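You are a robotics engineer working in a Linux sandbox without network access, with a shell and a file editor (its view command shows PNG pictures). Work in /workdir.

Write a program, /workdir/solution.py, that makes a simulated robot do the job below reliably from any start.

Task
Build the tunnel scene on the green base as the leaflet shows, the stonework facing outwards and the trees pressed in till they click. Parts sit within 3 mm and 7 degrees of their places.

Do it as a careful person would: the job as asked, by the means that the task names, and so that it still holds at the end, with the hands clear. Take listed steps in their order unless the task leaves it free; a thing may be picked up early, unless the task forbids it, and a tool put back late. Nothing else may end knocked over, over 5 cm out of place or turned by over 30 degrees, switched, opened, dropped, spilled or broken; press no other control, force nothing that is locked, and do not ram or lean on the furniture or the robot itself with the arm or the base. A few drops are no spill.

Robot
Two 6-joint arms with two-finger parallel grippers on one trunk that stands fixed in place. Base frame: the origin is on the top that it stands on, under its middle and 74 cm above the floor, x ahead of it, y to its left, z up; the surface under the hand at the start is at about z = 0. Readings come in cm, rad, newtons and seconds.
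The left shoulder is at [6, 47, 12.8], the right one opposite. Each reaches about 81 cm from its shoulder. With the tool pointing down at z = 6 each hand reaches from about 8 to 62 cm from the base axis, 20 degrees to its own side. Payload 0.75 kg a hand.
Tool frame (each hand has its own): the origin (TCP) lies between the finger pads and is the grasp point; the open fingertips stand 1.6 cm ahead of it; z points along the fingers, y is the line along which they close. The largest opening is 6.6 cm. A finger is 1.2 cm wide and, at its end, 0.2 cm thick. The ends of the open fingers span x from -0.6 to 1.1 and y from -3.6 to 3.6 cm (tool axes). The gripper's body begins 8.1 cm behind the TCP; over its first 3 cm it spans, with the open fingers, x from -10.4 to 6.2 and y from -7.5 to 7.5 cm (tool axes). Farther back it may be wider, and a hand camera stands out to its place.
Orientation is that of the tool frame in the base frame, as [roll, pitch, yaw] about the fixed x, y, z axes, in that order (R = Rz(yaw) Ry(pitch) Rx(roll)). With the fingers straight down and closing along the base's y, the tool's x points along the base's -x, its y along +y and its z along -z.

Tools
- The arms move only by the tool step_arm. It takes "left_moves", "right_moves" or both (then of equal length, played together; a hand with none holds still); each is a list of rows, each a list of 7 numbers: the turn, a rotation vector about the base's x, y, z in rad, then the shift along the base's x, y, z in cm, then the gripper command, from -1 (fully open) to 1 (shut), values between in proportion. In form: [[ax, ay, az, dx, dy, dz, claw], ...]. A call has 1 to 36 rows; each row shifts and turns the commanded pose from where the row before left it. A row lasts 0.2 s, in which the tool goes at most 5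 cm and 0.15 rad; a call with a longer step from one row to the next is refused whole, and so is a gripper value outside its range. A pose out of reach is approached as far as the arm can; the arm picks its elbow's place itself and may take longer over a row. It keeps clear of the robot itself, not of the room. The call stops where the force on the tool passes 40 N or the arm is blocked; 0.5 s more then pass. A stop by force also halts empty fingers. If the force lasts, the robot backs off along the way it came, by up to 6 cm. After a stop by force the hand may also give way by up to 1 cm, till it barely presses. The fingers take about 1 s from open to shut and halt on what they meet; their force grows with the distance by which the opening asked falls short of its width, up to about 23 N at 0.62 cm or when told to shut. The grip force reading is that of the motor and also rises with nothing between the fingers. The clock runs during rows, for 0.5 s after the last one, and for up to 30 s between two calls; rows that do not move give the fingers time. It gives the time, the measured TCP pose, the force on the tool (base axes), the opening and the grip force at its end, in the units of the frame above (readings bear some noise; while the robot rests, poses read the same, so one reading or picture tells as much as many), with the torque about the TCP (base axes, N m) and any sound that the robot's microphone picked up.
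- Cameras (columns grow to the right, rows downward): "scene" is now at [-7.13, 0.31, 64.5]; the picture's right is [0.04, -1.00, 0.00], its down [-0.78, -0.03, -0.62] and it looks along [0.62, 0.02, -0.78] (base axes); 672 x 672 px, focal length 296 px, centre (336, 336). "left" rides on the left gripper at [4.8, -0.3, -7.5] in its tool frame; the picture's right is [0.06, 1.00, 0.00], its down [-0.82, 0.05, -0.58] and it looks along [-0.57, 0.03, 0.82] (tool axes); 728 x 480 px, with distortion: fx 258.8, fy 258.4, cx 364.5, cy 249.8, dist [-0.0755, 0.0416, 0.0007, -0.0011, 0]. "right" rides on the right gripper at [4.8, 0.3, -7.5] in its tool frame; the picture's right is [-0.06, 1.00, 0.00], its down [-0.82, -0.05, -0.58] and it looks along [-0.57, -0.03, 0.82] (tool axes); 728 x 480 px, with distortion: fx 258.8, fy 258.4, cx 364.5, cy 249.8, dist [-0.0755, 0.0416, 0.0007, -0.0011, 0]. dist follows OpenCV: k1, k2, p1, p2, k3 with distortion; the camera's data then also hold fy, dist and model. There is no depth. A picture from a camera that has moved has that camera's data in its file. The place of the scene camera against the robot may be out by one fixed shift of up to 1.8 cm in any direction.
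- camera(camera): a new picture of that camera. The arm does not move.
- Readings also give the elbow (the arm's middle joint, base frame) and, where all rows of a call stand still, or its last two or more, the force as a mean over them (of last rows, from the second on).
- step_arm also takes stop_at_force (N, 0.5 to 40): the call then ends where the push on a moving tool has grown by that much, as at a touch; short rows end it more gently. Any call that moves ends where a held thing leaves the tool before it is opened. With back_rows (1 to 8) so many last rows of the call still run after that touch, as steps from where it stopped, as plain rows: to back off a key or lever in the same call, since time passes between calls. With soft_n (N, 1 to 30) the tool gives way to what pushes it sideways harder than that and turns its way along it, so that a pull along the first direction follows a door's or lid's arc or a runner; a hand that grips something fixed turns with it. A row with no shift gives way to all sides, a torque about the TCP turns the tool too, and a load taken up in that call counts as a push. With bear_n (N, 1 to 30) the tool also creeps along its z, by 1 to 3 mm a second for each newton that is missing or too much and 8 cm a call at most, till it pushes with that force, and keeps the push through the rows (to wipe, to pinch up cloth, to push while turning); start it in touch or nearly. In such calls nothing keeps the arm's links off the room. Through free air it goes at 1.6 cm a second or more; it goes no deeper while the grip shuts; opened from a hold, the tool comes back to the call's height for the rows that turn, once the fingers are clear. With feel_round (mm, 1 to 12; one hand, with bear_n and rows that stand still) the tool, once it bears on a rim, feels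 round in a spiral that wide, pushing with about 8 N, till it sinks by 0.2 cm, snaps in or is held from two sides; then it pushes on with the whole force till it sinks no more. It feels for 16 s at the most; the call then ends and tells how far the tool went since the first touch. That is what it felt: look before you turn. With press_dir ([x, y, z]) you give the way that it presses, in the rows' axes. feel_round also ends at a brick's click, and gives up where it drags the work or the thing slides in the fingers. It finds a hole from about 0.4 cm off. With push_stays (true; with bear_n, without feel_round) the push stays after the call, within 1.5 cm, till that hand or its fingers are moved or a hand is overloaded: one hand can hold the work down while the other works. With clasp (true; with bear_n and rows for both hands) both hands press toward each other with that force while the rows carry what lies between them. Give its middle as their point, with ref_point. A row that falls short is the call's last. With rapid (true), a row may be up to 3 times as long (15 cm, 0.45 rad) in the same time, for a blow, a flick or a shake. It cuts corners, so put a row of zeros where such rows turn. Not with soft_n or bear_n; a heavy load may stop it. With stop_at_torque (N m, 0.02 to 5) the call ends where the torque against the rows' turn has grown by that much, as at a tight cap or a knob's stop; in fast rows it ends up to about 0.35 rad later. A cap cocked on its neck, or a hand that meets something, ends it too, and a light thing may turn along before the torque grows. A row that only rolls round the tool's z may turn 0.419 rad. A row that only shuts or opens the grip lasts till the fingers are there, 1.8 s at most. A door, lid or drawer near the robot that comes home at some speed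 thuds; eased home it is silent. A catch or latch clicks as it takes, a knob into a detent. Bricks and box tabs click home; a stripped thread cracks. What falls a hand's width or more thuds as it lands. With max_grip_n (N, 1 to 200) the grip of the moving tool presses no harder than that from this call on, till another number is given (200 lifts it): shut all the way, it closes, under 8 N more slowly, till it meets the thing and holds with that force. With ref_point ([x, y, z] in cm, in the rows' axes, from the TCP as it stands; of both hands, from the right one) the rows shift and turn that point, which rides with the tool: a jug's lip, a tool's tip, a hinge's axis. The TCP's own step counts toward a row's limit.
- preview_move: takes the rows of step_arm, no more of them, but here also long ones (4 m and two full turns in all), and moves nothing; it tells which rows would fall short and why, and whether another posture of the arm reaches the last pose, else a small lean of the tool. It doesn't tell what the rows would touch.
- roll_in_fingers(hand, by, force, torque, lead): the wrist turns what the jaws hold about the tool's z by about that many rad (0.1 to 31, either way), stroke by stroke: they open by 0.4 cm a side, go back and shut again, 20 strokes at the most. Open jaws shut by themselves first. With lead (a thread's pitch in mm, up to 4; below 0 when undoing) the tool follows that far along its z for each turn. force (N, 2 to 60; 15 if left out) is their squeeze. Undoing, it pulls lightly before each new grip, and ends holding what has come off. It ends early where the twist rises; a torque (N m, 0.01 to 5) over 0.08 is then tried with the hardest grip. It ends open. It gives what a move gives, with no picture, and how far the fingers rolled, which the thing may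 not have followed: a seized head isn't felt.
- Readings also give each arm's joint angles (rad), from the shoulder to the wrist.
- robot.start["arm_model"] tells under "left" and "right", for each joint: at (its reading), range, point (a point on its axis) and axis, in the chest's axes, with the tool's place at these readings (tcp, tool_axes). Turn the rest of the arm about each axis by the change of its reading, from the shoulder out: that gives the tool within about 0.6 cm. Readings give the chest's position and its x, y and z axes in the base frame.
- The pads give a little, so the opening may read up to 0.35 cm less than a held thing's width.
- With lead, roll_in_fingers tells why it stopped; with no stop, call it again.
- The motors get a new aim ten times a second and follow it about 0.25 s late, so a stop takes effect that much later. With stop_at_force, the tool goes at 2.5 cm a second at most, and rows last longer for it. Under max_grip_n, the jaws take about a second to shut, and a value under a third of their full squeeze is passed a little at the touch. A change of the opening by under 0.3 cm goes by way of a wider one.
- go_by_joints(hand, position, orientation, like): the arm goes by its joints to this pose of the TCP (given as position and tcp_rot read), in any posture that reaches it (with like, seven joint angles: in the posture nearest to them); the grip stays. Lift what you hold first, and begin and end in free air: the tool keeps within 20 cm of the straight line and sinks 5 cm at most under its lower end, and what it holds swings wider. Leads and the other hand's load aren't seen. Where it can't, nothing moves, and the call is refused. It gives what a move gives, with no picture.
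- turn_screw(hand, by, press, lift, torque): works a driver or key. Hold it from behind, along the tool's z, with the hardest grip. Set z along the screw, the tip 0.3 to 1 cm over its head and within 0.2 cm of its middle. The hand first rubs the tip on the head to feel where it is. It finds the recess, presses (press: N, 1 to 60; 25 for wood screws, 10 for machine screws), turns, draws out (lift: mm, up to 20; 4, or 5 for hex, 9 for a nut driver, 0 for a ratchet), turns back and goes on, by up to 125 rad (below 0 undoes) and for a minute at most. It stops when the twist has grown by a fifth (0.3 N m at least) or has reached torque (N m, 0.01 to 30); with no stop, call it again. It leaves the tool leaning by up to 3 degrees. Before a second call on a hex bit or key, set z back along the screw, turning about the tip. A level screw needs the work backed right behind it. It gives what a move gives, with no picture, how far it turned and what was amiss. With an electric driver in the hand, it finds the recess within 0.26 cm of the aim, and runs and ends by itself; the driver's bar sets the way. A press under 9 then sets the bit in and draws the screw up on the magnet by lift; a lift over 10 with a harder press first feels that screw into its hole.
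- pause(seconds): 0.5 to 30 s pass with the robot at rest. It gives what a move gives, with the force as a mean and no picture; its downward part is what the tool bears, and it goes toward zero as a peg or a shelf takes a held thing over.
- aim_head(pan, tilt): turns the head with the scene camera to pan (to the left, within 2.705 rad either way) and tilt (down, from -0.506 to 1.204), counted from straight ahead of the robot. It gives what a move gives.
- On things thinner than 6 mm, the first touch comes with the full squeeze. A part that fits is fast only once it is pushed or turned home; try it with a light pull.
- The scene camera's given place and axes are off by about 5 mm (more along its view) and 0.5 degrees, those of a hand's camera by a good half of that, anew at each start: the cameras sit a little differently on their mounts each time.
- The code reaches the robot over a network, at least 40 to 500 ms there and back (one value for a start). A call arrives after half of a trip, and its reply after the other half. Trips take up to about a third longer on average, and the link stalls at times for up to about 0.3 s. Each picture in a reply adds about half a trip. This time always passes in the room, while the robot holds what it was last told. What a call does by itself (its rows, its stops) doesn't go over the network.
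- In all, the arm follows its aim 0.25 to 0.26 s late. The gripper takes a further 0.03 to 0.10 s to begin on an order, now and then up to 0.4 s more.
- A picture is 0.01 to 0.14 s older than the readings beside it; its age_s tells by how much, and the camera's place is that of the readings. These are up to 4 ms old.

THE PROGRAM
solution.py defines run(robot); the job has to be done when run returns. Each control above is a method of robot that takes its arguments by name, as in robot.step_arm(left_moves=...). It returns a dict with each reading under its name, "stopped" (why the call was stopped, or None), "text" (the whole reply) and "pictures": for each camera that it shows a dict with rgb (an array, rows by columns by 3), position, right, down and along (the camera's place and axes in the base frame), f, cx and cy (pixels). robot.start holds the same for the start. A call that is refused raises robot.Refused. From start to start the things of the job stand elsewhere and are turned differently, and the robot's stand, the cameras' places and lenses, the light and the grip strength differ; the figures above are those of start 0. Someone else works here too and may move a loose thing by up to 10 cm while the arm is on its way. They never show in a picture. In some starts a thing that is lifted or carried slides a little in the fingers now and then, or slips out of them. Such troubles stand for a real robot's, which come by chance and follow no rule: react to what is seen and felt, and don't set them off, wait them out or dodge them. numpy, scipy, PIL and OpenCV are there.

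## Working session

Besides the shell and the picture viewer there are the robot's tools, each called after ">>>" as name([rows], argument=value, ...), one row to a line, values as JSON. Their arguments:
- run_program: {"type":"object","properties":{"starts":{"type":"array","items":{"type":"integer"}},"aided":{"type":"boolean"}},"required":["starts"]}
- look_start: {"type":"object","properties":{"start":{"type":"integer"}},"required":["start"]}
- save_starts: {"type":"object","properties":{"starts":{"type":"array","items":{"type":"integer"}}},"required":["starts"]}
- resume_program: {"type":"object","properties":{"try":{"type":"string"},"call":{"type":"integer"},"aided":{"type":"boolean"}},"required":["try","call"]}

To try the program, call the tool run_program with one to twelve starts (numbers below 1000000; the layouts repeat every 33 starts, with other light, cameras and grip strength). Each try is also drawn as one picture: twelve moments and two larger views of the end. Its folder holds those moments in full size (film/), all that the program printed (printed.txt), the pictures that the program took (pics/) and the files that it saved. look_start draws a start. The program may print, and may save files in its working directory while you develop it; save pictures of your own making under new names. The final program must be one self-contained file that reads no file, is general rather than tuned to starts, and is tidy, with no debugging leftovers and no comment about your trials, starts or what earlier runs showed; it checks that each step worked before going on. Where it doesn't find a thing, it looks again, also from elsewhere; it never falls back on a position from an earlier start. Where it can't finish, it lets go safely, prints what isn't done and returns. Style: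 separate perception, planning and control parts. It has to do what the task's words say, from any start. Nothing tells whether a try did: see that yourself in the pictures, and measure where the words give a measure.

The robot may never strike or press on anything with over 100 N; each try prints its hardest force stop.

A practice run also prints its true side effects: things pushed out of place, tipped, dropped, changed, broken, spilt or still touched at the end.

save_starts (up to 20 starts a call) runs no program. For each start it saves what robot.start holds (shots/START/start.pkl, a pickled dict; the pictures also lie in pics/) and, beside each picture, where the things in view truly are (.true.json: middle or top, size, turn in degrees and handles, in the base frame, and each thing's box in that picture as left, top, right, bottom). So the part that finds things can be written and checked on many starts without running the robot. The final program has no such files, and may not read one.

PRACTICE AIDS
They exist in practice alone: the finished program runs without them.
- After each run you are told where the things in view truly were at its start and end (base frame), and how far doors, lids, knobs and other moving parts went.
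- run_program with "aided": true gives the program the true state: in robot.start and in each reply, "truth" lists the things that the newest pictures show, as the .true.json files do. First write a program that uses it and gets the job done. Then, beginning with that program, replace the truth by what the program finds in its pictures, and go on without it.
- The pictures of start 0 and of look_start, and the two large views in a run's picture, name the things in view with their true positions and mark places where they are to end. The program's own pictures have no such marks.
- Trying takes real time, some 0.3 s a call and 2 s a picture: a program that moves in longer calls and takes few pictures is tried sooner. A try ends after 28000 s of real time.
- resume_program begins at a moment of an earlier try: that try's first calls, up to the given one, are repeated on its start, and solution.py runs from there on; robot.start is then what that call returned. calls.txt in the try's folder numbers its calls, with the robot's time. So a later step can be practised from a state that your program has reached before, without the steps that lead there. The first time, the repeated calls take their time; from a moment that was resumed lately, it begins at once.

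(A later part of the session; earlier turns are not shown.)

```bash
cd /workdir && cat src/c_body.py src/d_perception.py
```

```text
# ======================================================================================
# The robot's body
# ======================================================================================

HANDS = ("left", "right")
SHOULDER = {"left": pose((6, 47, 12.8)), "right": pose((6, -47, 12.8))}
CAMERA_MOUNT = {"left": pose((4.75, -0.29, -7.515), turn((-0.4900, -0.4616, 1.4595))),
                "right": pose((4.75, 0.29, -7.515), turn((-0.4690, -0.4978, 1.5744)))}
ELBOW, FOREARM, WRIST_TO_TCP = np.array([5.955, 0, 30.005]), 30.0, 19.976
JOINT_LOW = np.array([-2.9, -0.9, 0.42, -2.6, 0.25, -3.05])
JOINT_HIGH = np.array([2.9, 1.2, 3.05, 2.6, 2.19, 3.05])
WIDE_OPEN = 6.6
PAD_X, FINGERTIP = 0.32, 1.63


def spin(axis, angles):
    """Rotation matrices about a fixed unit axis, one for each angle."""
    angles, K = np.asarray(angles)[..., None, None], skew(axis)
    return np.eye(3) + np.sin(angles) * K + (1 - np.cos(angles)) * (K @ K)


def link_poses(q):
    """Upper arm, forearm and tool as seen from the shoulder, for one set of joint angles or many."""
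    upper = spin(Z, q[..., 0]) @ spin(Y, q[..., 1])
    fore = upper @ spin(Y, q[..., 2]) @ spin(Z, q[..., 3])
    tool = fore @ spin(Y, q[..., 4]) @ spin(Z, q[..., 5])
    elbow = upper @ ELBOW
    tcp = elbow + FOREARM * fore[..., 2] + WRIST_TO_TCP * tool[..., 2]
    return pose(0 * elbow, upper), pose(elbow, fore), pose(tcp, tool)


def tool_pose(q):
    return link_poses(q)[2]


def joint_angles(T, least_elbow=0.0):
    """Joint angles for tool poses as seen from the shoulder; a far pose is neared as the elbow allows."""
    wrist = T[..., :3, 3] - WRIST_TO_TCP * T[..., :3, 2]
    upper, crook = length(ELBOW), np.arctan2(ELBOW[0], ELBOW[2])
    bend = np.arccos(np.clip(((wrist ** 2).sum(-1) - upper ** 2 - FOREARM ** 2) / (2 * upper * FOREARM), -1, 1))
    bend = np.maximum(bend, least_elbow - crook)
    waist = np.arctan2(wrist[..., 1], wrist[..., 0])
    shoulder = (np.arctan2(np.hypot(wrist[..., 0], wrist[..., 1]), wrist[..., 2]) - crook
                - np.arctan2(FOREARM * np.sin(bend), upper + FOREARM * np.cos(bend)))
    M = spin(Y, -shoulder - bend - crook) @ spin(Z, -waist) @ T[..., :3, :3]
    return np.stack([waist, shoulder, bend + crook, np.arctan2(M[..., 1, 2], M[..., 0, 2]),
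                     np.arccos(np.clip(M[..., 2, 2], -1, 1)), np.arctan2(M[..., 2, 1], -M[..., 2, 0])], -1)


def within_limits(q, margin=0.0):
    """Whether the joints are within their ranges, and the upper arm doesn't lean out over the table's side."""
    leaning = np.maximum(np.sin(margin - q[..., 1]), 0) * np.sin(q[..., 0])
    return ((q > JOINT_LOW + margin) & (q < JOINT_HIGH - margin)).all(-1) & (-0.55 < leaning) & (leaning < 0.34)


def finger_shape(side):
    """A finger of the shut gripper, in tool axes."""
    blade = np.vstack([box((-0.18, 0.825), (0, 0.182), (FINGERTIP, FINGERTIP))[::2],
                       box((-2.093, 2.165), (0.464, 2.479), (-4.5, -4.5))[::2]])
    bulge = [(1.818 + 1.039 * np.cos(a), -5.216 + 1.039 * np.sin(a)) for a in np.radians([-80, -40, 0, 20, 40, 60])]
    root = prism(bulge + [(1.965, -4.5), (-2.093, -4.5), (-2.3, -5.6), (-2.0, -6.3)], 1, 0.972) + 1.436 * Y
    slide = box((-2.6, 1.6), (0.4, 2.6), (-8, -6.2))
    return Shape([(ROBOT, corners * (1, side, 1)) for corners in (blade, root, slide)])


FINGERS = {side: finger_shape(side) for side in SIDES}
JAWS = Shape([(ROBOT, hull.points + side * WIDE_OPEN / 2 * Y) for side in SIDES for hull in FINGERS[side].hulls[:2]],
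             spacing=0.2)
PALM = Shape([(ROBOT, box((-2.9, 1.6), 7.5, (-10.2, -6.6))), (ROBOT, box((1, 6.4), 1.3, (-9.8, -7.0))),
              (ROBOT, prism([(-2.5, -10.5), (-8.6, -8.0), (-12.3, -12), (-12.3, -13.5), (-8, -15), (-2.5, -15)], 1, 2.4)),
              (ROBOT, box((-4.2, 3.2), 2.8, (-16, -8))), (ROBOT, lathe([(4.6, -23.5), (4.6, -15)], sides=8))],
             spacing=1.0)
UPPER_ARM_SHAPE = Shape([(ROBOT, box(3, 3, (0, 33))), (ROBOT, box(3.5, 5.8, (-4, 8))),
                         (ROBOT, box((-3, 9.5), 5.2, (26, 33.5)))], spacing=2.0)
FOREARM_SHAPE = Shape([(ROBOT, lathe([(5.5, -3), (5.5, 5), (3.6, 9)], sides=8)),
                       (ROBOT, lathe([(3.8, 5), (3.8, 32)], sides=8))], spacing=2.0)
FOOT = Shape([(ROBOT, lathe([(11.05, -12.8), (11.05, -11.8)], sides=8) @ turn(np.pi / 8 * Z)),
              (ROBOT, lathe([(7.0, -12), (6.8, -5.0)])), (ROBOT, lathe([(5.5, -5), (5.5, 2.5)])),
              (ROBOT, box((-20, 0), 5.5, (-12.8, -7.2)))], spacing=1.0)
MAST = Shape([(ROBOT, lathe([(4.9, 0), (4.9, 6.5), (3.2, 13)])), (ROBOT, lathe([(1.7, 13), (1.7, 62)], sides=8))],
             spacing=1.0)


def hand_solids(T, opening):
    """The hand at one tool pose or many, as (shape, pose) pairs: two fingers, then the palm."""
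    return [(FINGERS[side], T @ pose(side * opening / 2 * Y)) for side in SIDES] + [(PALM, T)]


def arm_solids(footing, q, opening):
    upper, fore, tool = (footing @ T for T in link_poses(q))
    return hand_solids(tool, opening) + [(FOREARM_SHAPE, fore), (UPPER_ARM_SHAPE, upper)]


# ======================================================================================
# Perception: pictures and edge fitting
# ======================================================================================
# A tint is (log red/green, log blue/green, log brightness), counted from the colour of the mat.
# For each material: its mean tint, the spread of the tint, and how the hues drift with brightness.

TINTS = {
    WOOD: ((0.18, -0.235, -0.15), (0.040, 0.040, 0.33), (-0.14, 0.11)),
    MAT: ((0.00, 0.00, -0.08), (0.016, 0.018, 0.33), (0.00, 0.01)),
    GRASS: ((-0.025, -0.50, -0.43), (0.036, 0.036, 0.26), (0.08, 0.10)),
    STONE: ((0.11, -0.07, -0.65), (0.032, 0.036, 0.42), (-0.05, 0.10)),
    TURF: ((0.085, -0.27, -0.85), (0.025, 0.038, 0.33), (-0.01, 0.05)),
    LEAF: ((-0.205, -0.72, -1.09), (0.052, 0.085, 0.30), (-0.08, 0.22)),
    BARK: ((0.215, -0.15, -1.10), (0.035, 0.042, 0.33), (-0.08, 0.09)),
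    BRICK: ((0.32, -0.20, -1.30), (0.070, 0.055, 0.35), (-0.05, 0.08)),
    SLATE: ((0.035, 0.055, -0.80), (0.022, 0.030, 0.27), (-0.05, 0.08)),
    CREAM: ((0.11, -0.17, -0.45), (0.030, 0.035, 0.35), (-0.03, 0.05)),
    ROBOT: ((0.10, -0.08, -1.52), (0.050, 0.075, 0.45), (-0.03, 0.02)),
}
TINT_MEAN, TINT_SPREAD, TINT_DRIFT = (np.array(column, np.float32) for column in zip(*TINTS.values()))
PLAIN_WHITE = np.array([0.0, -0.04, 5.15], np.float32)


def tint_misfit(tints, material):
    """Squared distance of tints from a material's, in units of its spread."""
    off = tints - TINT_MEAN[material]
    off[..., :2] -= off[..., 2:] * TINT_DRIFT[material]
    return (off / TINT_SPREAD[material]) ** 2 @ np.ones(3, np.float32)


class Picture:
    """One picture with its lens, its place in the world, and the robot's parts that may be in view."""

    def __init__(self, name, data):
        self.name = name
        self.light = cv2.GaussianBlur((data["rgb"].astype(np.float32) + 8) ** 2, (0, 0), 0.6)
        self.size = np.array(self.light.shape[1::-1])
        self.focal = np.array([data["f"], data.get("fy", data["f"])], float)
        self.centre = np.array([data["cx"], data["cy"]]) - 0.5
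        self.distortion = np.array(data.get("dist", np.zeros(5)), float)
        self.reported = pose(data["position"], turn(rotvec(np.column_stack([data[k] for k in ("right", "down", "along")]))))
        self.pose, self.white, self.robot_solids = self.reported, PLAIN_WHITE, []

    @property
    def eye(self):
        return self.pose[:3, 3]

    def project(self, points):
        local = (points - self.eye) @ self.pose[:3, :3]
        x, y = np.clip(local[:, :2] / np.maximum(local[:, 2:], 1e-3), -9, 9).T
        k1, k2, p1, p2, k3 = self.distortion
        r = x * x + y * y
        gain = 1 + r * (k1 + r * (k2 + r * k3))
        bent = [x * gain + 2 * p1 * x * y + p2 * (r + 2 * x * x), y * gain + p1 * (r + 2 * y * y) + 2 * p2 * x * y]
        return np.column_stack(bent) * self.focal + self.centre

    def frames(self, pixels, border=3):
        return ((pixels > border) & (pixels < self.size - 1 - border)).all(-1)

    def sample(self, pixels):
        """The light at a two-dimensional array of pixel positions."""
        return cv2.remap(self.light, pixels.astype(np.float32), None, cv2.INTER_LINEAR, borderMode=cv2.BORDER_REPLICATE)

    def tints(self, light):
        return np.log(light) @ np.float32([[3, 0, 1], [-3, -3, 1], [0, 3, 1]]) / 6 - self.white

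    def sees(self, points, solids):
        """Which points lie in the picture with nothing before them."""
        rays = points - self.eye
        hit = cast(solids + self.robot_solids, self.eye, rays)[0]
        return self.frames(self.project(points)) & ((1 - hit) * length(rays) < 0.15)

    def outline(self, shape, T, solids):
        """The edge points of a shape that should show, and on which side of each its material lies.

        The side is 1 for the left, -1 for the right, and 0 for both, as at a crease.
        """
        eye = apply(inverse(T), self.eye)
        toward = eye - shape.points
        left, right = (toward * shape.left).sum(1) > 0, (toward * shape.right).sum(1) > 0
        side = left.astype(int) - (right & ~shape.marked)
        index = np.flatnonzero((side != 0) | (left & shape.sharp & (shape.material != LEAF) & (shape.material != ROBOT)))
        index = index[self.frames(self.project(apply(T, shape.points[index])))]
        depth = length(toward[index])
        rays = -toward[index] @ T[:3, :3].T
        clear = (1 - shape.cast(eye, -toward[index])[0]) * depth < 0.05
        clear &= (1 - cast(solids, self.eye, rays)[0]) * depth < 0.12
        beside = unit(np.cross(rays, shape.tangents[index] @ T[:3, :3].T)) * depth[:, None] * 4 / self.focal[0]
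        robot = [solid for solid in self.robot_solids if ROBOT not in shape.materials]
        clear &= (cast(robot, self.eye, np.vstack([rays + beside, rays - beside]))[0] > 1).reshape(2, -1).all(0)
        return index[clear], side[index[clear]]

    def match_edges(self, shape, T, index, side, reach):
        """Searches across each edge point, `reach` pixels either way, for the edge in the picture.

        Gives the pixels found, the edge normals, how good each find is, and each point's share of the outline.
        A close view counts in coarser pixels, since it shows more detail than the shapes have.
        """
        points = apply(T, shape.points[index])
        pixels = self.project(points)
        zoom = np.maximum(self.focal[0] / 16 / length(points - self.eye), 1)[:, None]
        along = (self.project(points + 0.01 * shape.tangents[index] @ T[:3, :3].T) - pixels) * 100 / zoom
        share = np.minimum(length(along) * shape.lengths[index] / 4, 1) * np.where(side == 0, 0.5, 1)
        along = unit(along) * zoom
        outward = along @ [[0, 1], [-1, 0]] * np.where(side < 0, -1, 1)[:, None]
        step = 0.5 if reach <= 6 else 1.0
        flank = round(2 / step)
        offsets = step * np.arange(-round(reach / step) - flank, round(reach / step) + flank + 1)
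        lines = pixels[:, None] + offsets[:, None] * outward[:, None]
        light = sum(self.sample(lines + k * along[:, None]) for k in (-1.4, 0, 1.4)) / 3
        slope = np.linalg.norm(np.gradient(light, step, axis=1), axis=2)
        tints = self.tints(light)
        likeness = 1 / (1 + tint_misfit(tints, shape.material[index, None]) / 12) ** 2
        inner, outer = likeness[:, :-2 * flank], likeness[:, 2 * flank:]
        before, here, after = (slope[:, flank + k:len(offsets) - flank + k] for k in (-1, 0, 1))
        contrast = np.linalg.norm((tints[:, :-2 * flank] - tints[:, 2 * flank:]) * (2.5, 2.0, 1.0), axis=2)
        crispness = here / light[:, flank:-flank].mean(2)
        fitting = np.where(side[:, None] == 0, 0.15 + 0.6 * np.minimum(inner, outer),
                           0.1 + 0.3 * inner + 0.9 * np.sqrt(np.maximum(inner - outer, 0)))
        quality = (np.clip(contrast / 0.25 - 0.15, 0, 1) * crispness / (crispness + 0.15) * fitting
                   * ((here >= before) & (here > after)))
        offsets = offsets[flank:-flank]
        best = np.arange(len(index)), (quality * np.exp(-(offsets / reach) ** 2)).argmax(1)
        curve = np.minimum(before[best] - 2 * here[best] + after[best], -1e-6)
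        offset = offsets[best[1]] + step * np.clip(0.5 * (before[best] - after[best]) / curve, -1, 1)
        return pixels + offset[:, None] * outward, outward / zoom ** 2, np.minimum(2 * quality[best], 1), share


class Fit:
    """The pose at which a shape's edges lie best on those in some pictures.

    It starts at `start` and is drawn toward `expected`, whose covariance is `spread`. Afterwards `spread` is
    the covariance of the result, `extent` tells how much outline was in view and `agreement` which share of
    it was found.
    """

    def __init__(self, shape, pictures, solids, expected, spread, reaches, start=None):
        self.pose = expected if start is None else start
        stiffness = np.linalg.inv(spread)
        self.spread, self.agreement, self.extent = spread, 0.0, 0.0
        outlined = None
        for reach in reaches:
            if outlined is None or np.abs(gap(self.pose, outlined) * np.repeat([1, shape.radius], 3)).max() > 0.12:
                outlined = self.pose
                outlines = [(picture, *picture.outline(shape, self.pose, solids)) for picture in pictures]
            matches = [(picture, shape.points[index], *picture.match_edges(shape, self.pose, index, side, reach))
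                       for picture, index, side in outlines if len(index)]
            for tolerance in np.maximum(reach * np.array([1.0, 0.6, 0.4]), 1.0):
                self._improve(matches, expected, stiffness, tolerance)
        self.trusted = self.agreement > 0.45 and self.extent > 20

    def _improve(self, matches, expected, stiffness, tolerance):
        """One step of robust least squares."""
        H, g = stiffness.copy(), stiffness @ gap(expected, self.pose)
        agreeing = self.extent = 0.0
        for picture, points, found, normals, quality, share in matches:
            points = apply(self.pose, points)
            across = (picture.project((points + 1e-3 * np.eye(4, 3, -1)[:, None]).reshape(-1, 3)).reshape(4, -1, 2)
                      * normals).sum(2)
            by_shift = (across[1:] - across[0]).T * 1e3
            J = np.hstack([by_shift, np.cross(points - self.pose[:3, 3], by_shift)])
            miss = (found * normals).sum(1) - across[0]
            weight = quality * share / (1 + (miss / tolerance) ** 2) ** 2 / tolerance ** 2
            H += J.T @ (J * weight[:, None])
            g += J.T @ (weight * miss)
            agreeing += (np.minimum(2 * quality, 1) * share * np.exp(-(miss / 1.3) ** 2)).sum()
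            self.extent += share.sum()
        self.spread = np.linalg.inv(H)
        self.pose = nudged(self.pose, self.spread @ g)
        self.agreement = agreeing / max(self.extent, 1)


def spread_of(shift, twist):
    """A pose covariance from standard deviations, each one number or one for each axis."""
    return np.diag(np.concatenate([np.ones(3) * shift, np.ones(3) * twist]) ** 2)


# ======================================================================================
# Perception: where the robot and its cameras truly are
# ======================================================================================

def spot_base(picture, expected, reach, sweep, things=()):
    """Looks for the pattern of the base's top in a plan view around the expected pose; gives (pose, likeness)."""
    cell = 0.25
    xs, ys = np.arange(-66, 67) * cell, np.arange(-50, 51) * cell
    pattern = BASE.on_marked_top(grid(xs, ys, 0.0).reshape(-1, 3)).reshape(len(ys), -1).astype(np.float32) * 2 - 1
    pattern = cv2.GaussianBlur(pattern, (0, 0), 1.2)
    extra = round(reach / cell)
    span = np.arange(-72 - extra, 73 + extra) * cell
    points = apply(expected, grid(span, span, 0.0).reshape(-1, 3))
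    tints = picture.tints(picture.sample(picture.project(points).reshape(len(span), -1, 2)))
    green = np.clip((-tints[..., 1] - 1.2 * tints[..., 0] - 0.3) / 0.12, -1, 1)
    green = (green * picture.sees(points, list(things)).reshape(green.shape)).astype(np.float32)
    middle, best = (len(span) - 1) / 2, (expected, -1.0)
    for yaw in np.arange(-sweep, sweep + 1e-6, 2 * DEG):
        upright = cv2.warpAffine(green, cv2.getRotationMatrix2D((middle, middle), yaw / DEG, 1), green.shape)
        _, score, _, corner = cv2.minMaxLoc(cv2.matchTemplate(upright, pattern, cv2.TM_CCORR) / abs(pattern).sum())
        if score > best[1]:
            best = expected @ flat_pose(0, 0, 0, yaw) @ flat_pose(span[corner[0]] - xs[0], span[corner[1]] - ys[0]), score
    return best


class Calibration:
    """A Gaussian belief about the arms' joint errors and footings, the cameras' mounts and the base's place.

    Each arm also has a drift: a small further joint error that holds only near the present posture.
    """

    DRIFT = 0.0012
    FIRST = {"left": 0, "right": 24, "scene": 48, "base": 54}

    def __init__(self, stand):
        """`stand` is a rough pose of the robot's frame in the world."""
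        self.stand = stand
        arm = ([0.025, 0.012, 0.015, 0.05, 0.05, 0.05] + [self.DRIFT] * 6
               + [1.6, 1.6, 0.2, 0.006, 0.006, 0.001] + [0.25] * 3 + [0.004] * 3)
        self.state = np.zeros(60)
        self.spread = np.diag(np.square(2 * arm + [1.2] * 3 + [0.012] * 3 + [0.3, 0.3, 0.005, 0.0003, 0.0003, 0.015]))
        self.postures = {}

    def _values(self, name, group, state):
        first = self.FIRST[name] + 6 * group
        return (self.state if state is None else state)[..., first:first + 6]

    def joint_errors(self, hand, state=None):
        return self._values(hand, 0, state) + self._values(hand, 1, state)

    def footing(self, hand, state=None):
        return nudged(self.stand @ SHOULDER[hand], self._values(hand, 2, state))

    def base(self, state=None):
        return nudged(ORIGIN, self._values("base", 0, state))

    def tool(self, hand, q, state=None):
        """The true tool pose at the given joint readings."""
        return self.footing(hand, state) @ tool_pose(q + self.joint_errors(hand, state))

    def readings(self, hand, T, least_elbow=0.0):
        """The joint readings at which the tool truly has the given pose."""
        q = joint_angles(inverse(self.footing(hand)) @ T, least_elbow) - self.joint_errors(hand)
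        return (q + np.pi) % (2 * np.pi) - np.pi

    def camera(self, picture, state=None):
        if picture.name == "scene":
            return nudged(self.stand @ picture.reported, self._values("scene", 0, state))
        mount = nudged(CAMERA_MOUNT[picture.name], self._values(picture.name, 3, state))
        return self.tool(picture.name, self.postures[picture.name], state) @ mount

    def note_posture(self, picture):
        """Takes the joint readings from a hand camera's reported place; the drift fades with the way gone."""
        hand = picture.name
        q = joint_angles(inverse(SHOULDER[hand]) @ picture.reported @ inverse(CAMERA_MOUNT[hand]))
        keep = np.ones(60)
        self._values(hand, 1, keep)[:] = np.exp(-length(q - self.postures.get(hand, q)) - 0.02)
        self.state *= keep
        self.spread = self.spread * np.outer(keep, keep) + np.diag((1 - keep ** 2) * self.DRIFT ** 2)
        self.postures[hand] = q

    def loosen_base(self, shift):
        """Allows for the base having been pushed by about so much."""
        self.spread[54:, 54:] += spread_of((shift, shift, 0), (0, 0, shift / 12))

    def _apparent(self, picture, body):
        """Where a body seems to be from the picture's present place, and how that depends on the state."""
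        states = self.state + 1e-5 * np.eye(61, 60, -1)
        poses = picture.pose @ inverse(self.camera(picture, states)) @ body(states)
        return poses[0], gap(poses[1:], poses[0]).T * 1e5

    def doubt(self, picture, body, points):
        """By how many pixels points of a body may lie off their expected places."""
        T, J = self._apparent(picture, body)
        sizes, axes = np.linalg.eigh(J @ self.spread @ J.T)
        pixels = picture.project(apply(T, points))
        moved = picture.project(apply(nudged(T, (axes * np.sqrt(abs(sizes))).T), points).reshape(-1, 3))
        off = np.sqrt(((moved.reshape(6, -1, 2) - pixels) ** 2).sum((0, 2)))[picture.frames(pixels)]
        return np.median(off) if len(off) else 0.0

    def observe(self, picture, shape, body, solids, reaches, slack, start=None):
        """Fits a shape whose pose is body(state) and, if its edges agree, learns from the fit.

        `slack` is how far, in cm, a fit may err as a whole.
        """
        expected, J = self._apparent(picture, body)
        loose = spread_of(slack, slack / 15)
        before = J @ self.spread @ J.T + loose
        fit = Fit(shape, [picture], solids, expected, before, reaches, start)
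        if fit.trusted:
            prior = self.state.copy()
            for _ in range(3):
                T, J = self._apparent(picture, body)
                total = J @ self.spread @ J.T + loose
                gain = self.spread @ J.T @ np.linalg.inv(total)
                self.state = prior + gain @ (gap(fit.pose, T) + J @ (self.state - prior))
            after = np.linalg.inv(np.linalg.inv(fit.spread) - np.linalg.inv(before) + np.linalg.inv(total))
            self.spread = self.spread - gain @ (total - after) @ gain.T
            self.spread = (self.spread + self.spread.T) / 2
            picture.pose = self.camera(picture)
        return fit
```

```bash
cd /workdir && cat src/e_parts.py
```

```text
# ======================================================================================
# Perception: finding and measuring the parts
# ======================================================================================

DIRECTIONS = unit(np.array([v for v in product(range(-2, 3), repeat=3) if 2 in np.abs(v)], float))
ATTITUDES = np.concatenate([turn(yaw * Z) @ Rotation.create_group("O").as_matrix() for yaw in np.arange(4) * np.pi / 8])


@cache
class Skin:
    """Patches that cover a shape's surface, and from which directions the shape itself doesn't hide them."""

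    def __init__(self, shape, samples=20000):
        triangles = np.concatenate([hull.points[hull.simplices] for hull in shape.hulls])
        normals = np.concatenate([hull.equations[:, :3] for hull in shape.hulls])
        materials = np.repeat(shape.materials, [hull.nsimplex for hull in shape.hulls])
        areas = length(np.cross(triangles[:, 1] - triangles[:, 0], triangles[:, 2] - triangles[:, 0])) / 2
        face = RANDOM.choice(len(areas), samples, p=areas / areas.sum())
        points = np.einsum("nk,nkc->nc", RANDOM.dirichlet((1, 1, 1), samples), triangles[face])
        outside = shape.distance(points + 0.01 * normals[face]) > 0
        points, face = points[outside], face[outside]
        size = np.sqrt(areas.sum() * outside.mean() / 150)
        keys = np.column_stack([np.round(points / size), np.round(normals[face] * 0.9), materials[face]])
        keys, patch, counts = np.unique(keys, axis=0, return_inverse=True, return_counts=True)
        sums = np.column_stack([np.bincount(patch, column) for column in np.hstack([points, normals[face]]).T])
        self.points = (sums[:, :3] / counts[:, None]).astype(np.float32)
        self.areas = (sums[:, 3:] * areas.sum() / samples).astype(np.float32)
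        self.materials = keys[:, -1].astype(int)
        self.open = np.array([shape.cast(eye, self.points - eye)[0] > 0.99 for eye in 50 * DIRECTIONS])
        self.open |= DIRECTIONS @ unit(self.areas).T < 0.1


class View:
    """A square cut from a picture around some place.

    For each cell and material, `gain` tells from -1 to 1 how much the colour speaks for that material and
    against the solids that are known to be there.
    """

    def __init__(self, picture, solids, centre, radius, cells=128):
        self.picture, self.solids, self.cells = picture, solids, cells
        along = unit(centre - picture.eye)
        right = unit(np.cross(picture.pose[:3, 1], along))
        self.pose = pose(picture.eye, np.column_stack([right, np.cross(along, right), along]))
        self.pitch = 2 * radius / length(centre - picture.eye) / cells
        span = (np.arange(cells) - (cells - 1) / 2) * self.pitch
        self.rays = grid(span, span, 1.0).reshape(-1, 3) @ self.pose[:3, :3].T
        depth, known = (a.reshape(cells, cells) for a in cast(solids + picture.robot_solids, picture.eye, self.rays))
        pixels = picture.project(picture.eye + self.rays).reshape(cells, cells, 2)
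        tints = picture.tints(picture.sample(pixels))
        likeness = np.array([np.maximum(-3.5 * np.log1p(tint_misfit(tints, material) / 6), -5) for material in TINTS])
        background = np.max([np.where(widened(known == material, 1), likeness[material], -5) for material in TINTS], 0)
        telling = picture.frames(pixels) & (known != MOTLEY) & (known >= 0)
        telling[[0, -1], :] = telling[:, [0, -1]] = False
        self.gain = np.clip((likeness - background) / 2, -1, 1) * telling
        self.depth, self.known = np.where(telling, depth, 0).astype(np.float32), known

    def cell(self, local):
        """Row and column for points in the view's own axes."""
        scale = np.float32(1 / self.pitch) / np.maximum(local[..., 2], 0.1)
        return tuple(np.clip(local[..., k] * scale + self.cells / 2, 0, self.cells - 1).astype(int) for k in (1, 0))

    def score(self, shape, poses):
        """Roughly the gain over a shape's outline, in square cm, for each of many poses."""
        skin, relative = Skin(shape), (inverse(self.pose) @ poses).astype(np.float32)
        local = apply(relative, skin.points)
        cell = self.cell(local)
        toward = unit(inverse(relative)[:, :3, 3] - shape.middle).astype(np.float32)
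        shown = np.maximum(toward @ skin.areas.T, 0) * skin.open[(toward @ DIRECTIONS.T).argmax(1)]
        return (shown * self.gain[(skin.materials, *cell)] * (local[..., 2] < self.depth[cell] + 0.2)).sum(1)

    def density(self, shape, points):
        """How much of the surroundings of each point has the shape's colours."""
        local = apply(inverse(self.pose), points)
        blur = 0.35 * shape.radius / np.median(local[:, 2]) / self.pitch
        colour = cv2.GaussianBlur(np.maximum(self.gain[main_materials(shape)].max(0), 0), (0, 0), blur)
        return colour[self.cell(local)] * (local[:, 2] < self.depth[self.cell(local)])

    def cover(self, shape, T):
        """Gain and area inside a shape's outline, then those of a band around it, in square cm."""
        depth, material = (a.reshape(self.depth.shape) for a in cast([(shape, T)], self.picture.eye, self.rays))
        size = self.pitch * length(apply(T, shape.middle) - self.picture.eye)
        inside = (depth < self.depth + 0.05) & (self.known != material)
        band = widened(material >= 0, 0.7 / size) & ~widened(material >= 0, 0.25 / size) & (self.depth > 0)
        beside = self.gain[main_materials(shape)].max(0)[band] > 0.5
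        return np.array([self.gain[(material[inside], *np.nonzero(inside))].sum(), inside.sum(),
                         beside.sum(), band.sum()]) * size ** 2


def widened(mask, cells):
    return cv2.dilate(mask.astype(np.uint8), np.ones((2 * round(cells) + 1,) * 2, np.uint8)) > 0


@cache
def main_materials(shape):
    areas = np.bincount(Skin(shape).materials, length(Skin(shape).areas))
    return np.flatnonzero(areas > 0.25 * areas.sum())


def pattern_evidence(kind, T, pictures, solids):
    """Above zero where the pictures show a part's patterned face on the side on which the pose has it.

    A pattern makes the brightness vary along the face by more than the grain does, which the hue shows.
    """
    face, through = kind.pattern[0].reshape(-1, 3), kind.pattern[1]
    evidence = 0.0
    for picture in pictures:
        toward = apply(inverse(T), picture.eye) - face.mean(0)
        facing = -unit(through) @ unit(toward)
        points = face if facing > 0 else face + through
        points = points[picture.sees(apply(T, points), solids)]
        if len(points) > 15:
            pixels = np.array([picture.project(apply(T, points + 0.14 * side * X)) for side in SIDES])
            grain, _, roughness = np.median(picture.tints(picture.sample(pixels)).std(0), 0)
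            clarity = np.clip((abs(facing) * picture.focal[0] / length(toward) - 1.5) / 3.5, 0, 1)
            evidence += np.sign(facing) * clarity * np.clip(np.log(roughness / (0.009 + 2 * grain) + 1e-6), -1, 1)
    return evidence


class Sighting:
    """A part's pose as fitted to some views, with the measures of how well it explains them."""

    def __init__(self, kind, views, expected, spread, start=None):
        pictures, solids = [view.picture for view in views], views[0].solids
        fit = Fit(kind.shape, pictures, solids, expected, spread, (7, 5, 4, 3, 2), start)
        self.pose, self.spread, self.agreement, self.extent = fit.pose, fit.spread, fit.agreement, fit.extent
        gain, self.area, beside, band = sum(view.cover(kind.shape, self.pose) for view in views)
        self.support, self.spill = gain / max(self.area, 1), beside / max(band, 1)
        self.pattern = pattern_evidence(kind, self.pose, pictures, solids) if kind.pattern else 1.0
        self.quality = self.agreement + 0.5 * (self.support - self.spill)
        self.present = self.agreement > 0.4 and self.support > 0.25
        self.merit = (gain - beside) * (0.5 + self.agreement) * (1 + 0.2 * np.tanh(self.pattern))


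def climb(shape, views, poses, spread, rounds=9):
    """Improves many poses at once by ever smaller random steps, drops the worse ones and gives the best first."""
    jolt = np.linalg.cholesky(spread).T
    for k in range(rounds):
        steps = RANDOM.normal(size=(len(poses), max(8, 200 // len(poses)), 6)) @ jolt * 0.8 ** k
        steps[:, 0] = 0
        tried = nudged(poses[:, None] @ pose(shape.middle), steps) @ pose(-shape.middle)
        scores = sum(view.score(shape, tried.reshape(-1, 4, 4)) for view in views).reshape(len(poses), -1)
        kept = np.argsort(-scores.max(1))[:max(6, int(0.72 * len(poses)))]
        poses = tried[kept, scores.argmax(1)[kept]]
    return poses


def displacement(kind, A, B):
    """How far the corners of a part lie apart at two poses, at the most."""
    if kind.symmetry > 2:
        return length(apply(A, kind.shape.corners * Z) - apply(B, kind.shape.corners * Z)).max()
    twins = B @ pose(rotation=spin(Z, np.arange(kind.symmetry) * 2 * np.pi / kind.symmetry))
    return length(apply(A, kind.shape.corners) - apply(twins, kind.shape.corners)).max(1).min()


def sits_at(kind, T, seat):
    """Whether a part at some pose is well within what the task allows for a seat."""
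    off = gap(T @ pose(kind.shape.middle), seat @ pose(kind.shape.middle))
    tilt = np.arccos(min(T[:3, 2] @ seat[:3, 2], 1))
    return length(off[:3]) < 0.22 and tilt < 4.5 * DEG and displacement(kind, T, seat) < 0.55


def distinct(kind, poses, count):
    """The first so many of the poses that differ clearly from one another."""
    kept = []
    for T in poses:
        if len(kept) < count and all(displacement(kind, T, other) > 0.2 * kind.shape.radius for other in kept):
            kept.append(T)
    return kept


def find_part(kind, views, centre, radius):
    """Searches views from several sides for a part in any attitude near a place; gives a sighting or None."""
    shape, loose = kind.shape, spread_of(0.4, 0.1)

    def promising(poses):
        scores = sum(view.score(shape, poses) for view in views)
        return poses[scores > max(0.7 * scores.max(), len(views))]

    perches = np.array([T for T in kind.perches if length((T[:3, 3] - centre)[:2]) < radius])
    if len(perches):
        sightings = [Sighting(kind, views, T, spread_of(0.1, 0.02)) for T in promising(perches)]
        sightings = [s for s in sightings if s.agreement > 0.45 and s.support > 0.5 and s.pattern > 0.1]
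        if sightings:
            return max(sightings, key=lambda s: s.support * s.agreement)
    span = np.arange(-radius, radius + 0.1, 0.7)
    points = np.concatenate([grid(centre[0] + span, centre[1] + span, z).reshape(-1, 3)
                             for z in np.arange(TABLE_TOP + 0.4, 11, 0.7)])
    density = np.sort([view.density(shape, points) for view in views], 0)
    density = (density[-2] + density.mean(0)) / 2
    if density.max() < 0.15:
        return None
    poses = pose(points[density.argmax()], ATTITUDES) @ pose(-shape.middle)
    poses = promising(climb(shape, views, poses, spread_of(0.17 * shape.radius, 0.2), rounds=12))
    if not len(poses):
        return None
    best = max((Sighting(kind, views, T, loose) for T in distinct(kind, poses, 3)), key=lambda s: s.merit)
    flips = best.pose @ pose(shape.middle, turn(np.pi * np.eye(4, 3))) @ pose(-shape.middle)
    best = max([best] + [Sighting(kind, views, T, loose) for T in promising(flips)], key=lambda s: s.merit)
    return best if best.agreement > 0.5 and best.support > 0.5 and best.spill < 0.25 and best.pattern > 0.1 else None


def views_of(shape, T, pictures, solids):
    """Views around a shape's expected place, from those pictures that have it before them."""
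    centre = apply(T, shape.middle)
    return [View(picture, solids, centre, 1.15 * shape.radius + 2) for picture in pictures
            if picture.frames(picture.project(centre[None]), border=-60)[0]]


def measure_again(kind, views, expected, pivot, play, upsets):
    """Measures a part that is likely to be where it is expected, but may have given way.

    `play` is the covariance of its giving way and `upsets` are some larger ways to do so, in the axes of `pivot`.
    """

    def spread_at(point):
        lever = np.block([[np.eye(3), -skew(point - pivot[:3, 3])], [np.zeros((3, 3)), np.eye(3)]])
        lever = lever @ np.kron(np.eye(2), pivot[:3, :3])
        return lever @ play @ lever.T

    starts = climb(kind.shape, views, pivot @ upsets @ inverse(pivot) @ expected, spread_at(apply(expected, kind.shape.middle)))
    spread = spread_at(expected[:3, 3])
    firm = Sighting(kind, views, expected, 0.03 * spread + spread_of(0.04, 0.01))
    moved = max((Sighting(kind, views, expected, 4 * spread, start) for start in (expected, *starts[::2])),
                key=lambda s: s.quality)
    return firm if firm.quality > moved.quality - 0.03 else moved


def measure_held(kind, views, expected, pad):
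    """A held part may slide down or swing between the pads, whose place and axes `pad` gives."""
    slips = [pose(drop * pad[2, :3], spin(Y, size ** 3)) for size in np.linspace(-1, 1, 11) for drop in (0, -0.7)]
    return measure_again(kind, views, expected, pad, spread_of((0.25, 0.06, 0.25), (0.04, 0.12, 0.04)), np.array(slips))


def measure_resting(kind, views, expected):
    """A part at rest may have shifted or may lean."""
    leans = pose(rotation=spin(X, np.array([-0.14, 0, 0.14] * 2)))
    return measure_again(kind, views, expected, expected, spread_of(0.15, 0.05), leans)


def strange_spots(picture, solids, kinds):
    """The places, largest first, where a picture shows colours of the given kinds that nothing known explains."""
    view = View(picture, solids, apply(picture.pose, Z), 1.15, cells=400)
    materials = np.concatenate([main_materials(kind.shape) for kind in kinds])
    strange = (view.gain[materials].max(0) > 0.5) & ~widened(view.known == ROBOT, 2)
    strange = cv2.GaussianBlur(strange.astype(np.float32), (0, 0), 1.0) > 0.55
    count, labels = cv2.connectedComponents(strange.astype(np.uint8))
    spots = []
    for label in range(1, count):
        cells = np.flatnonzero(labels == label)
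        depth, rays = view.depth.ravel()[cells], view.rays[cells]
        area = ((depth * view.pitch) ** 2 / length(rays)).sum()
        if area > 2.5:
            spots.append((area, picture.eye + (rays * depth[:, None] - unit(rays) * min(0.6 * area ** 0.5, 4)).mean(0)))
    return [place for _, place in sorted(spots, key=lambda spot: -spot[0])]


def spot_leaflet(picture):
    """The pose of the leaflet, which hides a stretch of the table behind the board."""
    xs = np.arange(-45, 45.1, 0.5)
    points = np.concatenate([grid(xs, np.array([15.4 + 0.84 * up]), TABLE_TOP + up) for up in (2, 4, 6)])
    tints = picture.tints(picture.sample(picture.project(points.reshape(-1, 3)).reshape(3, -1, 2)))
    paper = np.sign(tint_misfit(tints, WOOD) - 14) * picture.sees(points.reshape(-1, 3), []).reshape(3, -1)
    return flat_pose(xs[np.convolve(paper.sum(0), np.ones(89), "same").argmax()], 0)


# ======================================================================================
# Perception: what is known of the table
# ======================================================================================

@dataclass(eq=False)
class Part:
    kind: Kind
    pose: np.ndarray
    seat: np.ndarray = None  # set once it has been seen to sit there


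@dataclass(eq=False)
class Grasp:
    grip: Grip
    pose: np.ndarray  # of the tool, in the part's axes
    lead: float  # how far the tool has to back off to be free of the part


@dataclass(eq=False)
class Hold:
    hand: str
    part: Part
    grasp: Grasp


class World:
    """The robot's belief about itself and the things on the table."""

    def __init__(self, calibration, arms):
        self.calibration, self.arms = calibration, arms
        self.parts, self.hold, self.leaflet = [], None, ORIGIN
        self.uncharted = True  # tall things may stand where none are known

    def tool(self, hand):
        return self.calibration.tool(hand, self.arms[hand].q)

    def load(self, hand):
        return self.hold.part if self.hold and self.hold.hand == hand else None

    def pose_of(self, part):
        if self.hold and self.hold.part is part:
            return self.tool(self.hold.hand) @ inverse(self.hold.grasp.pose)
        return part.pose if part.seat is None else self.calibration.base() @ part.seat

    def missing(self):
        """The kinds of which a part is unaccounted for, those that are easiest to tell first."""
        return [kind for kind in (HILL, SLOPE, HUT, TREE, TRACK, PORTAL, *WALLS)
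                if sum(part.kind is kind for part in self.parts) < len(kind.seats)]

    def open_steps(self):
        return [(kind, seat) for kind, seat in STEPS if not any(part.seat is seat for part in self.parts)]

    def ground(self):
        return [(TABLE, ORIGIN), (BOARD, ORIGIN), (BASE, self.calibration.base())]

    def fixtures(self):
        return ([(LEAFLET, self.leaflet), (MAST, self.calibration.stand)]
                + [(shape, ORIGIN) for shape in (CABLES, *ROOM_WALLS)]
                + [(FOOT, self.calibration.footing(hand)) for hand in HANDS])

    def things(self, but=None):
        return [(part.kind.shape, self.pose_of(part)) for part in self.parts if part is not but]

    def solids(self, but=None):
        return self.ground() + self.fixtures() + self.things(but)

    def arm(self, hand, q=None, opening=None):
        """The solids of an arm as it stands, or at other joint readings."""
        q = self.arms[hand].q if q is None else q
        opening = self.arms[hand].opening if opening is None else opening
        return arm_solids(self.calibration.footing(hand), q + self.calibration.joint_errors(hand), opening)


class Eyes:
    """Places pictures in the world by the base and the board, and reads the parts from them."""

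    MAT_SAMPLES = grid(np.arange(-15.5, 32), np.arange(-17.5, -11.6), MAT_TOP).reshape(-1, 3)
    GRASS_SAMPLES = grid(np.arange(-14.0, 15), np.array([-10.4, -3.0, 3.0, 10.4]), 0.0).reshape(-1, 3)

    def __init__(self, world):
        self.world, self.calibration = world, world.calibration
        self.whites = {name: [] for name in (*HANDS, "scene")}
        self.jaws_seen = dict.fromkeys(HANDS, 0)

    def place(self, picture):
        name, calibration, world = picture.name, self.calibration, self.world
        if name in HANDS:
            calibration.note_posture(picture)
        picture.pose = calibration.camera(picture)
        picture.white = np.median(self.whites[name] or [PLAIN_WHITE], 0)
        if name in HANDS and self.jaws_seen[name] < 3 and world.arms[name].opening > WIDE_OPEN - 0.05:
            fit = calibration.observe(picture, JAWS, lambda state: calibration.tool(name, calibration.postures[name], state),
                                      [], (20, 10, 5, 3, 2), 0.02)
            self.jaws_seen[name] += fit.trusted
        picture.robot_solids = self._robot_solids(name)
        self._find_base(picture)
        calibration.observe(picture, BOARD, lambda state: ORIGIN, world.things() + [(BASE, calibration.base())], (3, 2), 0.03)
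        picture.robot_solids = self._robot_solids(name)
        self._find_white(picture)
        return picture

    def _robot_solids(self, camera):
        return [solid for hand in HANDS for solid in self.world.arm(hand) if hand != camera or solid[0] is not PALM]

    def _find_base(self, picture):
        """Fits the base's edges; if they aren't where they should be, searches for the base first."""
        calibration, things = self.calibration, self.world.things()
        doubt = calibration.doubt(picture, calibration.base, BASE.points[::20])
        start = spot_base(picture, calibration.base(), 10, 10 * DEG, things)[0] if doubt > 8 else None
        reaches = [reach for reach in (14, 8, 5, 3, 2) if reach < 5 * doubt + 3.1]
        fit = calibration.observe(picture, BASE, calibration.base, things, reaches, 0.01, start)
        if not fit.trusted and fit.extent > 150 and doubt < 3:
            start, likeness = spot_base(picture, calibration.base(), 11, 30 * DEG, things)
            fit = Fit(BASE, [picture], things, start, spread_of((0.3, 0.3, 0.01), (0.001, 0.001, 0.03)), (8, 5, 3, 2))
            if likeness > 0.3 and fit.agreement > 0.55:
                calibration.loosen_base(length(gap(fit.pose, calibration.base()) * np.repeat([1, 12], 3)))
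                calibration.observe(picture, BASE, calibration.base, things, (3, 2), 0.01, fit.pose)

    def _find_white(self, picture):
        solids = self.world.solids()
        mat, grass = (points[picture.sees(points, solids)] for points in (self.MAT_SAMPLES, self.GRASS_SAMPLES))
        if len(mat) > 30 and len(grass) > 30:
            mat, grass = (picture.tints(picture.sample(picture.project(points)[None]))[0] for points in (mat, grass))
            offset = np.float32([*np.median(mat, 0)[:2], np.percentile(grass[:, 2], 60) + 0.4])
            self.whites[picture.name].append(picture.white + offset)
            picture.white = np.median(self.whites[picture.name], 0)

    def discover(self, pictures, centre):
        """Adds to the world all missing parts that the pictures show near a place."""
        views = None
        for kind in self.world.missing():
            while kind in self.world.missing():
                views = views or [View(picture, self.world.solids(), centre, 14, cells=192) for picture in pictures]
                sighting = find_part(kind, views, centre, 7.5)
                if not sighting:
                    break
                self.world.parts.append(Part(kind, sighting.pose))
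                views = None

    def has_vanished(self, part, picture):
        """Whether a picture plainly shows that a part is no longer at its place."""
        shape, T = part.kind.shape, self.world.pose_of(part)
        view = View(picture, self.world.solids(but=part), apply(T, shape.middle), shape.radius + 1, cells=48)
        gain, area = view.cover(shape, T)[:2]
        return area > 4 and gain < 0.1 * area

    def measure(self, part, pictures):
        """A sighting of a known part near its believed pose, or None if the pictures show too little of that place."""
        expected, hold = self.world.pose_of(part), self.world.hold
        views = views_of(part.kind.shape, expected, pictures, self.world.solids(but=part))
        if sum(view.cover(part.kind.shape, expected)[1] for view in views) < 1:
            return None
        if hold and hold.part is part:
            pad = self.world.tool(hold.hand) @ pose((PAD_X, 0, FINGERTIP - hold.grasp.grip.beyond))
            return measure_held(part.kind, views, expected, pad)
        return measure_resting(part.kind, views, expected)
```

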